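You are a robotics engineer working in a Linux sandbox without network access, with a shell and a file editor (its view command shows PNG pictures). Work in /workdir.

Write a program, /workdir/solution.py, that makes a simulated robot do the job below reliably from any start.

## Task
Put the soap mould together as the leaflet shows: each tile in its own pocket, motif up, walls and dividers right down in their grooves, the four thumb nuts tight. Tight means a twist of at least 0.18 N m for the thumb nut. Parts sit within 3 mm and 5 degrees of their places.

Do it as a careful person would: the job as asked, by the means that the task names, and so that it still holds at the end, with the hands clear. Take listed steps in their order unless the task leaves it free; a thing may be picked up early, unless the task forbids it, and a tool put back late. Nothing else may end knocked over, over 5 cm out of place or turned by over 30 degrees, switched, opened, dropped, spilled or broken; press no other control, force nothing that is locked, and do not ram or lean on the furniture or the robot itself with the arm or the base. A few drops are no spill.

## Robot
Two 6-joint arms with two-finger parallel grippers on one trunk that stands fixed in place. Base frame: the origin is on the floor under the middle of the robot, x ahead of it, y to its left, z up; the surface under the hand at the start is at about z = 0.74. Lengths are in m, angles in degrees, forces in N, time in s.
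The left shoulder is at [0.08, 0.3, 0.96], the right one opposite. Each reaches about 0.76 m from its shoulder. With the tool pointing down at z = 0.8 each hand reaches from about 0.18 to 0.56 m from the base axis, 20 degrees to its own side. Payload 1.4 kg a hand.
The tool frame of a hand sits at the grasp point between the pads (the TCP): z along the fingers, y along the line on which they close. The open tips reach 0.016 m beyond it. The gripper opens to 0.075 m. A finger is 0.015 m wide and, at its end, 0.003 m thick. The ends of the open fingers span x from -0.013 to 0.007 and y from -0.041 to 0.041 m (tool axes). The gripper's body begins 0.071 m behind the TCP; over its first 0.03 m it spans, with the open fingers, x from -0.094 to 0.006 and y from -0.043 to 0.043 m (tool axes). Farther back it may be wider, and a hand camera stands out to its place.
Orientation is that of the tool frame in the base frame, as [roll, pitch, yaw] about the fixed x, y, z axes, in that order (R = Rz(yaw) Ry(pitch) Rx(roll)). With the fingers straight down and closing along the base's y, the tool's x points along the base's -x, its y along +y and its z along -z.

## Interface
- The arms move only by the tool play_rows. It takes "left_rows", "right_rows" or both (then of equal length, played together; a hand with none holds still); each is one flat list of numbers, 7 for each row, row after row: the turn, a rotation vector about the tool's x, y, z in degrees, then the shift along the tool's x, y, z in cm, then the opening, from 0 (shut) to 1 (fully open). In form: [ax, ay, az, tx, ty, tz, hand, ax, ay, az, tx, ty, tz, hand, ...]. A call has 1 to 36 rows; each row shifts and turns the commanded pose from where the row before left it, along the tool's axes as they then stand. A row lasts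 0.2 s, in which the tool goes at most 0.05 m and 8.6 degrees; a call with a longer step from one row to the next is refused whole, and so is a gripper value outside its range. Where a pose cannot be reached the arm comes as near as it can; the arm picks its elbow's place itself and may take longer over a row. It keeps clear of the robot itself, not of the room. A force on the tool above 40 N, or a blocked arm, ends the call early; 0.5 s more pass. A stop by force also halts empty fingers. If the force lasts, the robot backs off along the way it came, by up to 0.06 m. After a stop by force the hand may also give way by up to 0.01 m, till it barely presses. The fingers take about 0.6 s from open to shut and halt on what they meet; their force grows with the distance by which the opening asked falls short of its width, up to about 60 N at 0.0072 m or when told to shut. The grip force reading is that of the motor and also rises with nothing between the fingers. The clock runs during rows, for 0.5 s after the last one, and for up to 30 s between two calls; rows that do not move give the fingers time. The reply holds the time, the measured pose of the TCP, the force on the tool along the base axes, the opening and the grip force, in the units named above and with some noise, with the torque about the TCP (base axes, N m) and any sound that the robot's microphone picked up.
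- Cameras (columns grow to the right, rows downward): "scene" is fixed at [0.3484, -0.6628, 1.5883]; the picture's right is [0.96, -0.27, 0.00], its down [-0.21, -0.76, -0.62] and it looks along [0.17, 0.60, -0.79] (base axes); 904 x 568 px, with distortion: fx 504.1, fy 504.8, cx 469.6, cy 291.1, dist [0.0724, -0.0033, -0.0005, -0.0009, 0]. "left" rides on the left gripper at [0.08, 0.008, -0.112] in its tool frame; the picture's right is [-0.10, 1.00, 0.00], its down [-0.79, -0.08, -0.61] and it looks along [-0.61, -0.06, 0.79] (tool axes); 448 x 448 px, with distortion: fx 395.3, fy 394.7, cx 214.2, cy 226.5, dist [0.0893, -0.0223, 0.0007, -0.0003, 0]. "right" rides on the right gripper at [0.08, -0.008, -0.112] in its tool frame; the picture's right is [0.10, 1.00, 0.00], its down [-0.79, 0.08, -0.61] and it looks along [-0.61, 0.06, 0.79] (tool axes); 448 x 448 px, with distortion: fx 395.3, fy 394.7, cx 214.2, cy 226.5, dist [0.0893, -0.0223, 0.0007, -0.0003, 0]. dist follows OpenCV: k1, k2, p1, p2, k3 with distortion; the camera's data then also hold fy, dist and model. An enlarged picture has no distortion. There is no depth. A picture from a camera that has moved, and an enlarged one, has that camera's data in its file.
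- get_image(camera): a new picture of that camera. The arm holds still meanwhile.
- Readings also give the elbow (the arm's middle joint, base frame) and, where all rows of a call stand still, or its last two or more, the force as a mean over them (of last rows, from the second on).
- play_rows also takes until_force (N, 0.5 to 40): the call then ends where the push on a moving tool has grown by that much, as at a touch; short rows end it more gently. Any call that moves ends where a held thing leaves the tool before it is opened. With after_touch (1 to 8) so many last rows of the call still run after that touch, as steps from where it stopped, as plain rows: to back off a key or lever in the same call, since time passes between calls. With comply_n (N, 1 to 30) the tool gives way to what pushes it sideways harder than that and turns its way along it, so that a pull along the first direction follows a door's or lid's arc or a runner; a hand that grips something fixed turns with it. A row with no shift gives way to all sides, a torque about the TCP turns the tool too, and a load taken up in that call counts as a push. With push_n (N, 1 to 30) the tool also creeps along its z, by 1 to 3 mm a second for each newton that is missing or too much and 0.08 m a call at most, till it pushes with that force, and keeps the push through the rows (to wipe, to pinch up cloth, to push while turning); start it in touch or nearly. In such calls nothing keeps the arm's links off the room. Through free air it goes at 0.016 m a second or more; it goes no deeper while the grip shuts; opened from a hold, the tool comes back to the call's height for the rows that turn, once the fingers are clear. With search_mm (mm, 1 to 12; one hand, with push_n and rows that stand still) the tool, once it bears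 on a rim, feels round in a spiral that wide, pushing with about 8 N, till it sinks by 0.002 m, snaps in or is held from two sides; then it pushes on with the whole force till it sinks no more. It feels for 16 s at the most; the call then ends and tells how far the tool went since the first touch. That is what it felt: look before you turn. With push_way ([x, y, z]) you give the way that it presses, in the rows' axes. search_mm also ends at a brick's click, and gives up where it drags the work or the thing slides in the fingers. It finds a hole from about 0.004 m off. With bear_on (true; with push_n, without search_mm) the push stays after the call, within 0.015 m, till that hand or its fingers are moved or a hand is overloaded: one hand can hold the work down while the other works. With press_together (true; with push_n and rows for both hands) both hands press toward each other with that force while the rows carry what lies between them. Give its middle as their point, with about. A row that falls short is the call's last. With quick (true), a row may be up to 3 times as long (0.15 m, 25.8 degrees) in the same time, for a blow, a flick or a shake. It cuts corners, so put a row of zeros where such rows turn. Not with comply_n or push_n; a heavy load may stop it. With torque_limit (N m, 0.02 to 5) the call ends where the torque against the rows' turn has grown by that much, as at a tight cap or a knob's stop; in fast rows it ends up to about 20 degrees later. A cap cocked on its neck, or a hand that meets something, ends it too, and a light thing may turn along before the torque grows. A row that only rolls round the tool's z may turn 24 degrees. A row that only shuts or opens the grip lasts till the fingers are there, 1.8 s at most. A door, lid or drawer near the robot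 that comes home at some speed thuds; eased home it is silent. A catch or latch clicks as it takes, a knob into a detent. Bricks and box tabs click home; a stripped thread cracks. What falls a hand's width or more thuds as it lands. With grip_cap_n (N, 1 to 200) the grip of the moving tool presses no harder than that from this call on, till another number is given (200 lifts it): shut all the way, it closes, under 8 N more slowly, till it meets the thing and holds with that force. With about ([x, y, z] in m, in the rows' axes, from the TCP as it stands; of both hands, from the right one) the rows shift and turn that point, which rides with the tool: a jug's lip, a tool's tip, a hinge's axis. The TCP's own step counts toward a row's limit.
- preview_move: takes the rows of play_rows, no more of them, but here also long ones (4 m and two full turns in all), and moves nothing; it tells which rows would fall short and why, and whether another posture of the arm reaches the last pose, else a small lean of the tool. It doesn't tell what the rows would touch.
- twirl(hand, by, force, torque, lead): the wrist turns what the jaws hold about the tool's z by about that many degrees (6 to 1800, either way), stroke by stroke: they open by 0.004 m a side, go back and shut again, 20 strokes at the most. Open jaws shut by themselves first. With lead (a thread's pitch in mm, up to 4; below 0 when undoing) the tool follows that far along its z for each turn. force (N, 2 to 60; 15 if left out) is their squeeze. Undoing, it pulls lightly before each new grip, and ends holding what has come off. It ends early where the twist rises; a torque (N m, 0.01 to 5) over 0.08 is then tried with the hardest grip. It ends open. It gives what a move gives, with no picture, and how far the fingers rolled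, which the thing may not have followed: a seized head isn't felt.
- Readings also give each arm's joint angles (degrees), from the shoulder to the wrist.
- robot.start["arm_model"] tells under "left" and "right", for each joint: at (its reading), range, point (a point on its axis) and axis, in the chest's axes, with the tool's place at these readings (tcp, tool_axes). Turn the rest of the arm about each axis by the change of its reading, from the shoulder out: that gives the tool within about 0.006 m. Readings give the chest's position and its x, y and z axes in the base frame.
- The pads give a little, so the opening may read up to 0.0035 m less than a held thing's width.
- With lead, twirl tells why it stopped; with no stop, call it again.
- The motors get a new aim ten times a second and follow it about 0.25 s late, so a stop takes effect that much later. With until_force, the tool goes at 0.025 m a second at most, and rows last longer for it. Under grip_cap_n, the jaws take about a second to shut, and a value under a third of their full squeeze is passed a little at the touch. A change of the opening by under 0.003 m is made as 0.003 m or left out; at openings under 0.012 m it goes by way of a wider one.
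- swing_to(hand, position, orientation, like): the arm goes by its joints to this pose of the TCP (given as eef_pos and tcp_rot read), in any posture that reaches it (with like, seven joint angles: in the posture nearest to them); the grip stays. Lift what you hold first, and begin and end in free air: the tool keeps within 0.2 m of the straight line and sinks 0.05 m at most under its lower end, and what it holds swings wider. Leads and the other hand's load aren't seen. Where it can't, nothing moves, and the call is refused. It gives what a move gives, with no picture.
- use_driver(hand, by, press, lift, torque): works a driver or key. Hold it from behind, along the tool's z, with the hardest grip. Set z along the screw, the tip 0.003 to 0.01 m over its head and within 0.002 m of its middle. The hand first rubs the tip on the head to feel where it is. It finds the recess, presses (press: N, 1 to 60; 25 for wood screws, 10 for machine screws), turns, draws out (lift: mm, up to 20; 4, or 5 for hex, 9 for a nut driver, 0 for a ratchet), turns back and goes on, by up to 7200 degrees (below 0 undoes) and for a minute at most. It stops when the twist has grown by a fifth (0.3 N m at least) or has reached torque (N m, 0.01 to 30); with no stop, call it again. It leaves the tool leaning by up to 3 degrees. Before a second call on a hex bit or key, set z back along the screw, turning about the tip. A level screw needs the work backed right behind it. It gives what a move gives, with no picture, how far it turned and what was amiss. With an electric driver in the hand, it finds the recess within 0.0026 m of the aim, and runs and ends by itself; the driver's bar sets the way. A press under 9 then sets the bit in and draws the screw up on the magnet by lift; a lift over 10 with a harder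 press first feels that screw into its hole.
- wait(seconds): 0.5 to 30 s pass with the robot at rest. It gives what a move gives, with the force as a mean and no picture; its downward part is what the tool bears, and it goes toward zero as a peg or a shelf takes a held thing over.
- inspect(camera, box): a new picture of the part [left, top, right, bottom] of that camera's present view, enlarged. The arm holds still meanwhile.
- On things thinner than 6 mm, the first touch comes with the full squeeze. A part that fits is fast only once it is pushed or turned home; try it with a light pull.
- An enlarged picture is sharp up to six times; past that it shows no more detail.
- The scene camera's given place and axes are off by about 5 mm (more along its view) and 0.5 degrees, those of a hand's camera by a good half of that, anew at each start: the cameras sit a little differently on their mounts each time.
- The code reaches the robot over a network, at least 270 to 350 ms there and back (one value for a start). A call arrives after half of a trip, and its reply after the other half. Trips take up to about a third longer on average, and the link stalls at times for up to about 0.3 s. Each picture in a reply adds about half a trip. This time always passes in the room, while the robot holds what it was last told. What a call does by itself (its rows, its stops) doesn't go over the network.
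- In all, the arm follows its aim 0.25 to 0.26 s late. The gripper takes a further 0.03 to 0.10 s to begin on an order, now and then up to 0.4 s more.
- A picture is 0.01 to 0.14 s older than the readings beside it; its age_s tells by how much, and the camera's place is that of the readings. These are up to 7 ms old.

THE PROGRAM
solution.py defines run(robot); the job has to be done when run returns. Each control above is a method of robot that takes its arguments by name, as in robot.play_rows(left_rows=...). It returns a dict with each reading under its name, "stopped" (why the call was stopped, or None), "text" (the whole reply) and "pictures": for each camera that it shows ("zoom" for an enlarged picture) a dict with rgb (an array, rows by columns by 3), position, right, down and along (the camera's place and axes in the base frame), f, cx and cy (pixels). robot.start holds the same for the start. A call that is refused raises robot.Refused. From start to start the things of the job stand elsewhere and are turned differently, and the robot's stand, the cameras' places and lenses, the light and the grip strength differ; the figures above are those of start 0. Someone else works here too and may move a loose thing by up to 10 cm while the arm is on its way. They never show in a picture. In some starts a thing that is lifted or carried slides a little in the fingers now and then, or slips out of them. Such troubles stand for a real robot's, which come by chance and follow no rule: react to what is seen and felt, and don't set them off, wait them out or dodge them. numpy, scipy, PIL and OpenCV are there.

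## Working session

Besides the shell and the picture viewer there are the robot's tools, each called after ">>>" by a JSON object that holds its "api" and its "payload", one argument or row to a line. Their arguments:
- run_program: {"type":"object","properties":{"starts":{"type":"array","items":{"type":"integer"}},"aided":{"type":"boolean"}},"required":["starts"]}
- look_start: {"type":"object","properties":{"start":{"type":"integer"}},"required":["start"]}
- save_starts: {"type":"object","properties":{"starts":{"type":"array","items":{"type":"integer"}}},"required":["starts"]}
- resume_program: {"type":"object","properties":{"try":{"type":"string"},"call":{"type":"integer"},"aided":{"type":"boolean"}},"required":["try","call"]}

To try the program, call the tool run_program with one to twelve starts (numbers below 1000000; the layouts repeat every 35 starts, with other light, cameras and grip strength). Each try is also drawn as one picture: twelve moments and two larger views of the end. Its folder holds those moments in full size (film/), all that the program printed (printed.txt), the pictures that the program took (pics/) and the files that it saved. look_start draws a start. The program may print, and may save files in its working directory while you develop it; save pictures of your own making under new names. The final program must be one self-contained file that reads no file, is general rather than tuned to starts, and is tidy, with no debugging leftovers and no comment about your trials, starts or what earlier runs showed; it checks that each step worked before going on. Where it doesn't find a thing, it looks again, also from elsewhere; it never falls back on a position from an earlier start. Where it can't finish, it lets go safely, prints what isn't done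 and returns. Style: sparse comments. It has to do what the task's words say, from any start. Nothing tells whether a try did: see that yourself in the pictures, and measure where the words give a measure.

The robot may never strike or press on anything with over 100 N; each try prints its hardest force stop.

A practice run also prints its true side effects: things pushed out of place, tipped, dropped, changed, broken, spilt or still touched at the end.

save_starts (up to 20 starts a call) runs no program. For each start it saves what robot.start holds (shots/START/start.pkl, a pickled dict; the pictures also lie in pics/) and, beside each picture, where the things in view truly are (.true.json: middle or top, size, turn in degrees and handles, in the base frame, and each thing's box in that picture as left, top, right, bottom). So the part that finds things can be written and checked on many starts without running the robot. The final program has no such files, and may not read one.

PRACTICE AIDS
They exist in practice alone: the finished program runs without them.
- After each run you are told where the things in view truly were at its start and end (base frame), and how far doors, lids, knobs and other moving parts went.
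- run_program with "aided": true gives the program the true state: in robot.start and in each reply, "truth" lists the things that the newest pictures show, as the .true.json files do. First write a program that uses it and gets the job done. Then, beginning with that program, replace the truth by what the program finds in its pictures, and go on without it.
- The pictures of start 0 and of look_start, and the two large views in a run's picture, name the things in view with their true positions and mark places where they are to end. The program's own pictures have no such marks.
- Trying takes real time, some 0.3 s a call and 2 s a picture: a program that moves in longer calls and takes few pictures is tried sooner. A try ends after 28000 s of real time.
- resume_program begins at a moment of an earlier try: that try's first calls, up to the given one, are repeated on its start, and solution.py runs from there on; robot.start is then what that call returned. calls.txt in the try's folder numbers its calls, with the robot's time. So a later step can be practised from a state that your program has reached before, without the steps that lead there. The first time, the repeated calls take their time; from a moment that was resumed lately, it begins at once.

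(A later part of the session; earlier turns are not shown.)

```bash
cd /workdir && wc -l src/*.py && ls dev runs | head -120
```

```text
   129 src/00_geometry.py
   187 src/10_shapes.py
   271 src/20_vision.py
   268 src/30_arm.py
   547 src/40_plan.py
   373 src/50_find.py
   337 src/60_job.py
   287 src/70_hands.py
   273 src/80_job.py
  2672 total
dev:
build.py
c1.py
c10.py
c11.py
c12.py
c13.py
c14.py
c15.py
c16.py
c2.py
c3.py
c4.py
c5.py
c6.py
c7.py
c8.py
c9.py
cal.pkl
cal_0.pkl
cal_11.pkl
cams.pkl
ck.py
core.py
d1.py
debug.py
e1.py
e2.py
e3.py
e4.py
e5.py
e6.py
ed.py
f1.py
f2.py
fs.sh
g1.py
g2.py
g3.py
geofit.py
h1.py
h2.py
h3.py
h4.py
h5.py
h6.py
h7.py
k0.py
k1.py
k2.py
layouts.py
lg.sh
lib0.py
m2.py
m3.py
main.py
mock.py
mocks.sh
near.py
o.py
p1.py
p2.py
p3.py
p4.py
q1.py
q10.py
q11.py
q12.py
q13.py
q14.py
q15.py
q16.py
q17.py
q2.py
q3.py
q4.py
q5.py
q6.py
q7.py
q8.py
q9.py
rv.py
s0.py
sheet.py
show.py
st.py
stress.py
sum.py
sv.py
t1.py
t2.py
t3.py
t4.py
top.py

runs:
003_start1
004_start1
005_start0
006_start0
007_start0
007_start11
008_start0
009_start0
010_start12
011_start0
011_start11
012_start0
013_start0
013_start11
013_start14
014_start14
014_start24
014_start30
014_start7
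015_start7
016_start0
016_start24
016_start7
017_start7
```

```bash
cd /workdir && cat src/80_job.py
```

```text
# ---------------------------------------------------------------- the job

EASY, AWKWARD = 5, 14


class Job(Hands):
    def goals(self, slot):
        return [self.base.world @ where for where in slot.poses]

    def nearest_first(self, thing):
        return sorted(self.rig.arms, key=lambda arm: np.linalg.norm(thing.world[:3, 3] - arm.foot))

    def anywhere(self, arms, part):
        return lambda spots, yaws: awkwardness(arms, part.kind, spots, yaws, 0.46)

    def relocate(self, part, cost_of, ghosts=(), suits=lambda goal: True):
        """Moves a part to a free place on the table, if there is a way."""
        goals = free_places(part, self.things + list(ghosts), self.outline, cost_of)
        for batch in (goals[:4], goals[4:12], goals[12:]):
            batch = list(filter(suits, batch))
            for arm in self.nearest_first(part) if batch else ():
                way = plan(arm, part, self.things, batch, 0.012)
                if way and way.cost < 2 * AWKWARD:
                    self.pick(way)
                    self.put_down(arm, way.goal)
                    return True
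        return False

    def clear_away(self, parts, ghosts):
        """Moves parts out of the way of these shapes, and if possible also out of the rack's way."""
        lane = complex(*self.rack.world[:2, 3]) - np.linspace(0.05, 0.2, 4)[:, None]
        for part in parts:
            reach = self.anywhere(self.nearest_first(part)[:1], part)
            if not self.relocate(part, lambda spots, yaws: reach(spots, yaws) + 3 * (abs(spots - lane).min(0) < 0.11), ghosts):
                return False
        return True

    def shove(self, thing, cost_of):
        """Slides a thing to a place where it costs less, if there is a way."""
        riders, ways = self.riders(thing), []
        for hook, arm in itertools.product((1, 0) if riders else (0,) if grounded(thing) else (1, -1, 0), self.rig.arms):
            way = slide_plan(arm, thing, riders, hook, self.things, self.outline, functools.partial(cost_of, arm))
            ways += [(way[0] + (not hook) * (50 if riders else 3) + 2 * whim(thing), arm, hook, *way[1:])] if way else []
        for _, arm, hook, touch, move, blockers in sorted(ways, key=lambda way: way[0]):
            ghosts = [Thing(t.kind, between(t.world, move @ t.world, s)) for t in [thing] + riders for s in (0.33, 0.67, 1)]
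            if self.clear_away(blockers, ghosts):
                self.slide(arm, thing, touch, move, hook)
                return True
        return False

    def draw_near(self, part):
        """Slides a part that is hard to take, or the rack that it stands in, to a better place, if there is a way."""
        wanted = self.riders(self.rack) if part.parent else [part]
        limit = EASY if part.parent or grounded(part) and stance(part)[1][2] < 0.02 else 3 * AWKWARD
        if all(any((way := plan(arm, t, self.things)) and way.cost < limit for arm in self.nearest_first(t)) for t in wanted):
            return False
        return self.shove(part.chain()[-1], lambda arm, moves, turns: sum(
            awkwardness([arm], t.kind, planar(t.world)[0] + moves, yaw_of(t.world) + turns, 0.47) for t in wanted))

    def stand_up(self, nut):
        """Sets a nut down more upright than it lies, or at least in the open, if there is a way."""
        now = np.arccos(np.clip(nut.world[2, 2], -1, 1)) / DEG
        places = free_places(Thing('nut', stance(nut)[0]), self.around(nut), self.outline, self.anywhere(self.rig.arms, nut))[::3]
        for incline in [a for a in (0, 10, 20, 90, 100, 110) if a < now - 25] + [now]:
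            goals = [T @ nut_rest(incline * DEG) @ flat(0, 0, 0, spin * DEG) for T in places for spin in range(0, 180, 30 if now > 150 else 180)]
            for arm in self.nearest_first(nut):
                way = goals and plan(arm, nut, self.things, goals, 0.012)
                if way and way.cost < 2 * AWKWARD:
                    self.pick(way)
                    self.put_down(arm, way.goal)
                    return True
        return False

    def return_rack(self):
        for _ in range(4 if self.rack_home is not None and self.rack in self.things else 0):
            off, askew = planar(self.rack.T)[0] - planar(self.rack_home)[0], wrap(yaw_of(self.rack.T) - yaw_of(self.rack_home), np.pi)
            cost_of = lambda arm, moves, turns: (abs(off + moves) / 0.005) ** 2 + ((askew + turns) / (3 * DEG)) ** 2
            if cost_of(None, 0, 0) < 25 or not self.shove(self.rack, cost_of):
                return

    def arrange(self):
        """Takes the base to where the arms reach all that is left to do, and moves the nuts that the mould would shut in."""
        for _ in range(4):
            needs = []
            for slot in [s for s in self.slots if not s.done]:
                sides = {self.nearest_first(t)[0] for t in self.loose() if t.name == slot.name and slot.kind != 'nut'}
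                needs.append((slot, {arm: 12 * bool(sides and arm not in sides) for arm in self.rig.arms}))
            target, blockers = base_target(self.base, needs, self.around(self.base, *self.riders(self.base)), self.outline)
            mould = [Thing('base', target)] + [Thing(slot.kind, target @ slot.poses[0]) for slot in self.slots]
            for nut in [t for t in self.loose() if t.kind == 'nut' and t not in blockers]:
                ways = (plan(arm, nut, mould + [t for t in self.loose() if t.kind == 'nut']) for arm in self.nearest_first(nut))
                blockers += [nut] * (not any(way and way.cost < EASY for way in ways))
            if self.clear_away(blockers, [Thing('base', between(self.base.world, target, share)) for share in (0.33, 0.67, 1)]):
                if gap(target, self.base.world)[0] < 1e-6:
                    return
                self.drag_base(target)

    def deliver(self, arm, slots):
        """Puts the part in this hand into one of the slots, or else down on the table."""
        def easiest(goals):
            poses = np.array(goals).reshape(-1, 4, 4) @ inverse(part.T)
            cost = strain(arm, poses, ENTRY[part.kind] + 0.008, 4 * DEG) + 0.3 * abs(arm.solve(poses) - arm.q).max(1) ** 2
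            cost += [max(0.002 - clearance(T, hand_points(arm.width + 0.004), self.around(part), table=False), 0) / 0.0005 for T in poses]
            return (cost + 0.05 * np.arange(len(poses))).argmin() if np.isfinite(cost).any() else None

        part = arm.held
        arm.tries += 1
        options = [(slot, where) for slot in slots if slot.name == part.name for where in slot.poses]
        if options and arm.tries <= 3 and arm.pivoted() < 25 * DEG:
            i = easiest([self.base.world @ where for _, where in options])
            if i is not None:
                return self.place(arm, *options[i])
        for blindly in (False, True)[arm.tries > 5:]:
            part.T = inverse(arm.way.grasp) if blindly else part.T
            lying = Thing(part.kind, pose(arm.way.attitude, part.world[:3, 3]))
            goals = free_places(lying, self.around(part), self.outline, self.anywhere([arm], part))
            i = easiest(goals)
            if i is not None:
                return self.put_down(arm, goals[i], blindly)
        raise Trouble(f'there is no place for the {part.name}')

    def bring(self, part, slot):
        """Makes a part ready for a slot that it cannot be taken straight to; tells whether there was a way."""
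        entry, goals = ENTRY[slot.kind], self.goals(slot)
        if self.draw_near(part):
            return True
        if part.kind == 'nut' and not upright(part):
            return self.stand_up(part)
        ways = [way for way in (plan(arm, part, self.things) for arm in self.rig.arms) if way]
        if upright(part) and 'divider' not in part.kind:
            for arm in self.rig.arms if ways else ():
                suits = lambda goal: (way := plan(arm, part, self.things, goals, entry, at=goal)) and way.cost < AWKWARD - 3
                if plan(arm, part, self.things, goals, entry, offered=True) and self.relocate(part, self.anywhere([arm], part), suits=suits):
                    return True
            return False
        for to_table in (False, True):
            for giver in [way.arm for way in ways]:
                taker = self.rig.other(giver)
                if to_table:
                    standing = Thing(part.kind, shift(0.4, 0, TABLE))
                    goals = free_places(standing, self.around(part), self.outline, self.anywhere([taker], part))[:6]
                way = goals and handover(giver, taker, part, self.things, goals, entry)
                if way:
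                    self.hand_over(*way)
                    return True
        return False

    def fill(self, slots):
        """Takes up a part for one of these slots, or does what is needed before that."""
        pairs = [(slot, part) for slot in slots for part in self.loose() if part.name == slot.name]
        for part in [t for t in self.loose() if t.fallen]:
            self.scrutinise(part)
        strays = [t for t in self.loose() if t.parent is None and not grounded(t)]
        if strays:
            top = max(strays, key=lambda t: stance(t)[0][2, 3])
            if all(part is not top for _, part in pairs):
                if self.relocate(top, self.anywhere(self.nearest_first(top)[:1], top)) or self.draw_near(top):
                    return
            pairs = [(slot, part) for slot, part in pairs if part is top] or pairs
        if not pairs:
            self.search()
            if any(t.name == slot.name for t in self.loose() for slot in slots):
                return
            raise Trouble(f'the {slots[0].name} is nowhere to be seen')
        best = None
        for rank in (0, 1):
            for slot, part in pairs:
                if upright(part) and not (best and best.cost < EASY):
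                    way = plan(self.nearest_first(part)[rank], part, self.things, self.goals(slot), ENTRY[slot.kind])
                    best = way if way and (not best or way.cost < best.cost) else best
        if not best or best.cost > AWKWARD:
            pairs.sort(key=lambda pair: np.linalg.norm(pair[1].world[:3, 3] - self.nearest_first(pair[1])[0].foot))
            if any(self.bring(part, slot) for slot, part in pairs):
                return
            if not best:
                self.arranged = None
                raise Trouble(f'no hand can bring the {pairs[0][1].name} to its place')
        elif (best.cost > EASY or best.part.parent) and self.draw_near(best.part):
            return
        self.pick(best)

    def adopt(self):
        """Counts parts that turn out to lie in their places."""
        for slot, part in itertools.product(self.due(), self.loose()):
            for where in slot.poses:
                if not slot.part and part.parent is None and part.name == slot.name and self.seated(part, where):
                    self.fix(part, slot, where)

    def advance(self):
        """Does the next thing that is due, and tells whether there was any."""
        self.adopt()
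        due, holding = self.due(), [arm for arm in self.rig.arms if arm.held]
        if not due:
            return False
        if self.base not in self.things:
            self.search()
            if self.base not in self.things:
                raise Trouble('the base is nowhere to be seen')
        elif holding:
            self.deliver(holding[0], [slot for slot in due if not slot.part])
        elif self.arranged is None or gap(self.arranged, self.base.world)[0] > 0.03:
            self.arrange()
            self.arranged = self.base.world
        elif any(slot.part for slot in due):
            self.tighten(next(slot for slot in due if slot.part))
        else:
            if all(t.parent is self.base for t in self.parts if 'divider' in t.kind):
                self.return_rack()
            self.fill(due)
        return True

    def recover(self, looking=True):
        """Gets the hands clear after a trouble, and looks at what has changed."""
        rig = self.rig
        for arm in rig.arms:
            part = arm.held
            if part and (arm.opening < 0.6 * arm.width or part.parent is not arm.tool):
                arm.held = None
                if part.parent is arm.tool:
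                    self.lose(part)
            if not arm.held and arm.asked == 0 and arm.opening > 0.002:
                rig.grip({arm: arm.opening + 0.008})
            if not arm.held and arm.tool.T[2, 3] < TABLE + 0.15 and self.alarm is None:
                self.alarm = arm.tool.T[:3, 3]
        if apart(rig.left.body(), rig.right.body()) < 0.03:
            self.withdraw([arm for arm in rig.arms if not arm.held])
        for arm in sorted(rig.arms, key=lambda arm: bool(arm.held)):
            if arm.tool.T[2, 3] < TABLE + 0.15:
                self.rise(arm, HOVER + (ENTRY[arm.held.kind] if arm.held else 0))
            if rig.other(arm).held and not arm.held:
                self.park(arm)
        if looking and self.outline is None:
            self.prepare()
        elif looking and self.alarm is not None:
            self.search()

    def finish(self, troubled):
        """Puts down what is still held, and takes the hands away."""
        for _ in range(8):
            try:
                if troubled:
                    self.recover(looking=False)
                for arm in sorted(self.rig.arms, key=lambda arm: not arm.held):
                    if arm.held:
                        self.deliver(arm, [])
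                    self.park(arm)
                return
            except (Trouble, self.rig.robot.Refused) as trouble:
                print('Trouble:', trouble)
                troubled = True

    def work(self):
        troubled, troubles = True, []
        for _ in range(300):
            try:
                if troubled:
                    self.recover()
                    troubled = False
                if not self.advance():
                    break
            except (Trouble, self.rig.robot.Refused) as trouble:
                print('Trouble:', trouble)
                progress = sum(slot.done for slot in self.slots)
                troubled, troubles = True, [past for past in troubles if past[0] == progress] + [(progress, str(trouble))]
                if len(troubles) > 20 or troubles.count(troubles[-1]) > (3 if 'nowhere' in str(trouble) else 7):
                    break
        self.finish(troubled)
        left = [slot.name + ' is not ' + ('tight' if slot.part else 'in its place') for slot in self.slots if not slot.done]
        print('Not done: ' + '; '.join(left) if left else 'The mould is put together.')


def run(robot):
    Job(robot).work()
```

```bash
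cd /workdir && cat src/70_hands.py
```

```text
# ---------------------------------------------------------------- what the hands do

def spiral(part, T, radius, rows):
    """Poses that circle in on this one; a long part is also turned to and fro."""
    middle, length = (T @ part.T)[:3, 3], part.shape.size[0]
    twist = UP * 1.2 / length * (length > 0.1)
    return [shift(r * np.cos(k), r * np.sin(k)) @ about(middle, twist * r * np.sin(0.6 * k)) @ T
            for r, k in zip(np.linspace(radius, 0, rows), np.arange(rows) * np.pi / 4 + RNG.uniform(0, 6))]


class Hands(Lookout):
    def press(self, arm, poses, force):
        """Lets the tool creep straight down, till it pushes with that force, while it goes through these poses."""
        path = self.rig.reachable(arm, poses + [raised(poses[-1], -0.01)])
        way = arm.read[:3, :3].T @ unit(path.pop()[:3, 3] - path[-1][:3, 3])
        return self.rig.play({arm: path}, push_n=force, push_way=way.tolist())

    def rise(self, arm, height=HOVER):
        """Lifts the tool straight up, as far as the arm can."""
        start = arm.tool.T
        for _ in range(3):
            risen = arm.tool.T[2, 3] - start[2, 3]
            poses = line(raised(start, risen), raised(start, height), 0.015)
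            poses = poses[:np.r_[arm.ease(arm.solve(poses)) > -6 * DEG, False].argmin()]
            if poses and risen < height - 0.007:
                self.rig.follow({arm: self.rig.reachable(arm, poses)})

    def withdraw(self, arms):
        """Takes these hands, all at once, up from the table or back from the other hand, and turns their arms outwards."""
        paths = {}
        for arm in arms:
            q = arm.solve(arm.tool.T @ shift(z=-0.05))
            if arm.tool.T[2, 3] < TABLE + 0.15 or arm.ease(q) < 0:
                q = lifted(arm, arm.q, TABLE + 0.15)
            paths[arm] = self.rig.rows_through(arm, [q, q - (0.25, 0, 0, 0, 0, 0)], 0.02)
        self.rig.follow(paths)

    def approach(self, arm, thing, target, opening):
        """Brings the tool over a pose that is tied to a thing, and corrects it by what the hand's camera shows."""
        self.use(arm)
        self.swing(arm, lookout(arm, raised(target(), HOVER)), opening)
        for reach in (5, 2, 2):
            self.sight(arm, thing, reach)
            hover = lookout(arm, raised(target(), HOVER))
            if gap(arm.tool.T, hover)[0] < 0.003:
                break
            self.rig.move(arm, hover)
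        return target()

    def close(self, way):
        arm, part = way.arm, way.part
        self.rig.grip({arm: 0}, grip_cap_n=200)
        if not max(-0.004, -0.6 * way.width) < arm.opening - way.width < 0.002:
            self.rig.grip({arm: way.opening})
            raise Trouble(f'the fingers missed the {part.name}')
        part.attach(arm.tool)
        middle = apply(part.T, UP * part.shape.size[2] / 2)
        across = part.T[:3, :3] @ way.grasp[:3, 1]
        part.T = shift(y=-middle[1]) @ about(middle, np.cross(across, (0, 1, 0))) @ part.T
        arm.held, arm.way, arm.width, arm.tries = part, way, arm.opening, 0

    def release(self, arm, spare=0.004):
        part, arm.held = arm.held, None
        self.rig.grip({arm: arm.width + 0.001 + spare})
        part.attach(None)

    def pick(self, way):
        arm, part, rig = way.arm, way.part, self.rig
        part.handled += 1
        T = self.approach(arm, part, way.pick, way.opening)
        F, size = stance(part)
        rig.settle(arm, raised(T, F[2, 3] + size[2] + 0.003 - apply(T, TIPS)[:, 2].min()), 0.001, tries=2)
        rig.move(arm, T, step=0.012)
        rig.settle(arm, T, 0.0012, tries=2)
        if gap(arm.tool.T, T)[0] > 0.004:
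            raise Trouble(f'the hand does not get down to the {part.name}')
        in_mould = gaps(size, np.array([planar(F)[0]]), planar(F)[1], [self.base]) == 0
        self.close(way)
        self.rise(arm, max(HOVER, in_mould * (ENTRY[part.kind] + 0.01)))

    def put_down(self, arm, goal, blindly=False):
        part = arm.held
        self.swing(arm, raised(goal @ inverse(part.T), 0.06 if blindly else 0.02))
        if not blindly:
            self.watch([arm], part, 1, mould=False)
        T = goal @ inverse(part.T)
        self.rig.play({arm: self.rig.rows_along(arm, [raised(T, 0.008), raised(T, -0.001)], 0.005)}, until_force=18)
        if not blindly:
            self.rig.settle(arm, T, 0.002, tries=1)
        self.release(arm, 0.008)
        part.T = flat(*part.T[:2, 3], 0, 0) @ shift(*-goal[:2, 3]) @ goal
        self.rise(arm)
        if part.kind == 'nut' and goal[2, 2] < 0.9:
            self.lose(part)
            self.search()
        else:
            part.T = stance(part)[0] if part.kind == 'nut' else part.T
            self.sight(arm, part)

    def hand_over(self, give, take, meeting):
        giver, taker, part, rig = give.arm, take.arm, give.part, self.rig
        self.pick(give)
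        self.swing(giver, meeting @ give.grasp)
        self.swing(taker, part.world @ take.grasp @ shift(z=-0.05), take.opening)
        for doubt, back in ((1, 0.025), (0.5, 0)):
            self.watch([giver, taker], part, doubt, mould=False)
            rig.settle(taker, part.world @ take.grasp @ shift(z=-back), 0.0012, tries=2)
        self.close(take)
        giver.held = None
        rig.grip({giver: give.opening})
        rig.move(giver, giver.tool.T @ shift(z=-0.05))
        self.park(giver)

    def misfit(self, part, where):
        """How far the corners of the part's underside are beside their places, and how high the lowest and the highest are."""
        points = corners(part.shape.hull[0])[::2] * (part.kind != 'nut')
        off = apply(inverse(self.base.world @ where) @ part.world, points) - points
        return abs(off[:, :2]).max(), off[:, 2].min(), off[:, 2].max()

    def seated(self, part, where):
        aside, low, high = self.misfit(part, where)
        return aside < 0.004 and low < 0.0035 and high < min(0.55 * ENTRY[part.kind], 0.005)

    def fix(self, part, slot, where):
        slot.part, part.parent, part.T = part, self.base, where.copy()

    def holding(self, arm, where, height):
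        """The tool's pose that has its part that high over a place, as level as the arm's reach allows."""
        goal = self.base.world @ where
        tilt = np.cross(UP, (inverse(goal) @ arm.held.world)[:3, 2])
        poses = raised(np.array([goal @ pose(turn(share * tilt)) for share in (0, 0.3, 0.6, 1)]) @ inverse(arm.held.T), height)
        return poses[np.minimum(arm.ease(arm.solve(poses)), -3 * DEG).argmax()]

    def place(self, arm, slot, where):
        """Sets a part over its place while both cameras watch, dips it till it enters, and then works it home."""
        rig, part, entry = self.rig, arm.held, ENTRY[slot.kind]
        tool_at = functools.partial(self.holding, arm, where)
        self.use(arm)
        self.swing(arm, tool_at(entry + 0.012))
        arms = [arm] + [rig.other(arm)] * self.observe(rig.other(arm), self.base.world @ where, part)
        self.watch(arms, part, 1)
        for height in (0.008, 0.005, 0.005):
            rig.follow({arm: rig.way_in(arm, tool_at(entry + height))})
            self.watch(arms, part, 0.5)
            if self.misfit(part, where)[0] < 0.0015:
                break
        dips = pushes = 0
        reached = np.inf
        while not self.seated(part, where):
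            aside, low, high = self.misfit(part, where)
            entered = aside < 0.004 and high < entry - (0.0015 if high - low < 0.005 else 0.01)
            if entered and pushes > 3 and high < entry / 2:
                break
            if dips > 10 or pushes > 5 or arm.pivoted() > 25 * DEG:
                raise Trouble(f'the {part.name} does not go home')
            if entered and high < reached - 0.004:
                depth = entry - 0.014 if high > entry - 0.008 > 0.03 else -0.002
                rig.play({arm: rig.rows_along(arm, [tool_at(depth)], 0.005)}, until_force=18)
                reached = high
            elif entered:
                pushes += 1
                self.press(arm, spiral(part, tool_at((low + high) / 2), min(0.001 * pushes, 0.003), 16), 8)
            elif part.kind == 'tile' and aside < 0.004 and dips % 3:
                level = lambda T: flat(*T[:2, 3], 0, yaw_of(T))
                self.press(arm, spiral(part, level(self.base.world @ where) @ inverse(level(part.world)) @ arm.tool.T, 0.005, 32), 6)
                dips += 1
            else:
                if dips:
                    rig.trim(arm, 0.7, low < entry + 0.0015)
                over, under = tool_at(entry + 0.003), tool_at(entry - 0.005)
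                dip = line(over, under, 0.003) + spiral(part, under, 0.003, 20 * (dips % 3 == 2))
                rig.play({arm: rig.way_in(arm, over) + rig.reachable(arm, dip)})
                dips, reached = dips + 1, np.inf
            self.watch(arms, part, 0.6)
        self.release(arm, 0.003)
        part.T = raised(self.base.world @ where, max(self.misfit(part, where)[1] - 0.004, 0) / 2)
        self.rise(arm)
        part.attach(self.base)
        self.watch(arms, part, 0.6)
        if not self.seated(part, where):
            part.attach(None)
            raise Trouble(f'the {part.name} does not sit right')
        self.fix(part, slot, where)

    def follow_nut(self, arm, nut):
        """Fits the mould, with the nut on its stud, to a new picture."""
        mould, before = [self.base] + self.riders(self.base), nut.T
        priors = {nut: spread((0, 0, 1), 0), self.base: on_table(3, 1.2), arm.tool: spread(0.7, 0.15)}
        fit = Fit([self.rig.look(arm)], mould, priors, self.things, spacing=3)
        if fit.search([self.base, arm.tool], mould).search([nut], [nut], 100).refine().support()[0] < 0.42:
            fit.undo()
            self.lose(self.base)
            raise Trouble('the mould is not where it was')
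        arm.keep_fix()
        nut.T = before

    def tighten(self, slot):
        """Spins a nut most of the way down with a light grip, then turns it with the full grip till it resists."""
        rig, nut = self.rig, slot.part
        nut.handled += 1
        arm, tilt, first, last, entry = strokes(rig.arms, nut)
        turning = lambda a, b, step: [arm.read] + rig.reachable(arm, [
            raised(nut_pose(nut, yaw, tilt), min(yaw - a, 0) * PITCH) for yaw in np.linspace(a, b, int(abs(a - b) / step) + 2)[1:]])
        twist = lambda: rig.reply[arm.name + '_moment'][2]
        self.use(arm)
        self.swing(arm, raised(nut_pose(nut, entry, tilt), HOVER), 0.042)
        self.follow_nut(arm, nut)
        rig.move(arm, raised(nut_pose(nut, entry, tilt), 0.015), nut_pose(nut, entry, tilt), step=0.012)
        start, idle = entry, [0.1]
        for _ in range(int(11 * 2 * np.pi / (first - last)) + 3):
            rig.settle(arm, nut_pose(nut, start, tilt), 0.0018, 0, tries=1)
            arm.asked, yaw = 0, last
            spinning = nut.T[2, 3] + (last - start) * PITCH > NUT_SEAT + 0.0004
            if spinning:
                stopped = rig.play({arm: turning(start, last, 13 * DEG)}, quick=True, grip_cap_n=12)
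                idle.append(twist())
            else:
                rig.grip({arm: 0}, grip_cap_n=200)
                ends = np.linspace(start, last, int((start - last) / (40 * DEG)) + 2)
                for begin, yaw in zip(ends, ends[1:]):
                    stopped = rig.play({arm: turning(begin, yaw, 5 * DEG)[1:]}, torque_limit=0.45)
                    slot.tight = 'torque' in (stopped or '') or twist() > max(np.median(idle), 0.1) + 0.26
                    if slot.tight or stopped:
                        break
            if stopped:
                yaw = last + (yaw_of(arm.tool.T @ inverse(nut_pose(nut, last, tilt))) + 0.3) % (2 * np.pi) - 0.3
            elif arm.opening < 0.018:
                slot.part, slot.tight = None, False
                self.lose(nut)
                raise Trouble('the nut is not on its stud')
            nut.T[2, 3] = NUT_SEAT if stopped else max(nut.T[2, 3] + (yaw - start) * PITCH, NUT_SEAT)
            start = entry if slot.tight else first
            if stopped or not spinning:
                rig.grip({arm: 0.042})
            arm.asked = 0.042
            rig.follow({arm: turning(yaw, start, 22 * DEG)}, quick=True)
            if slot.tight:
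                return self.rise(arm)
            self.follow_nut(arm, nut)
        raise Trouble('a nut does not get tight')

    def slide(self, arm, thing, touch, move, hook):
        """Moves a thing along the table with the shut fingertips, which either press on it or reach behind it."""
        rig = self.rig
        thing.handled += 1
        T = self.approach(arm, thing, lambda: thing.world @ touch, 0)
        rig.move(arm, raised(T, HOVER), raised(T, 0.002), step=0.012)
        if hook:
            slack = shift(*0.012 * unit(move[:3, 3]))
            rig.move(arm, slack @ move @ T, step=0.008)
            rig.move(arm, move @ T, step=0.008)
        else:
            self.press(arm, [T] * 5 + [W @ touch for W in line(thing.world, move @ thing.world, 0.008, 3 * DEG)], 8 if thing is self.rack else 5)
        thing.T = move @ thing.T
        self.rise(arm)
        self.sight(arm, thing, 12)

    def drag_base(self, target):
        """Pinches a stud with each hand and takes the base to the target, or part of the way."""
        rig, base = self.rig, self.base
        height = max([0.062] + [t.T[2, 3] + t.shape.size[2] + 0.002 for t in self.riders(base) if t.kind != 'nut'])
        studs = [np.r_[slot.poses[0][:2, 3], height] for slot in self.steps[-1] if not slot.part]
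        for share in (1, 0.6, 0.3):
            goal = between(base.world, target, share)
            grips = base_drag(rig.arms, base, goal, studs, self.around(base, *self.riders(base)))
            if grips:
                break
        else:
            raise Trouble('the hands cannot take hold of the base')
        self.use(rig.left)
        planned = base.world
        at = lambda arm, B: shift(*apply(B, grips[arm][0]) - apply(planned, grips[arm][0])) @ grips[arm][1]
        for arm in rig.arms:
            self.swing(arm, raised(at(arm, base.world), 0.045), 0.026)
            self.sight(arm, base)
        for rise in (0.033, 0):
            rig.follow({arm: rig.rows_along(arm, [raised(at(arm, base.world), rise)], 0.012) for arm in rig.arms})
        rig.grip({arm: 0 for arm in rig.arms}, grip_cap_n=15)
        if not all(0.002 < arm.opening < 0.009 for arm in rig.arms):
            raise Trouble('the fingers missed a stud')
        way = line(base.world, goal, 0.009, 3 * DEG)
        base.T = goal
        rig.follow({arm: rig.reachable(arm, [at(arm, B) for B in way]) for arm in rig.arms})
        rig.grip({arm: 0.026 for arm in rig.arms})
        rig.follow({arm: rig.rows_along(arm, [raised(at(arm, goal), 0.045)], 0.015) for arm in rig.arms})
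        self.sight(rig.right, base)
```

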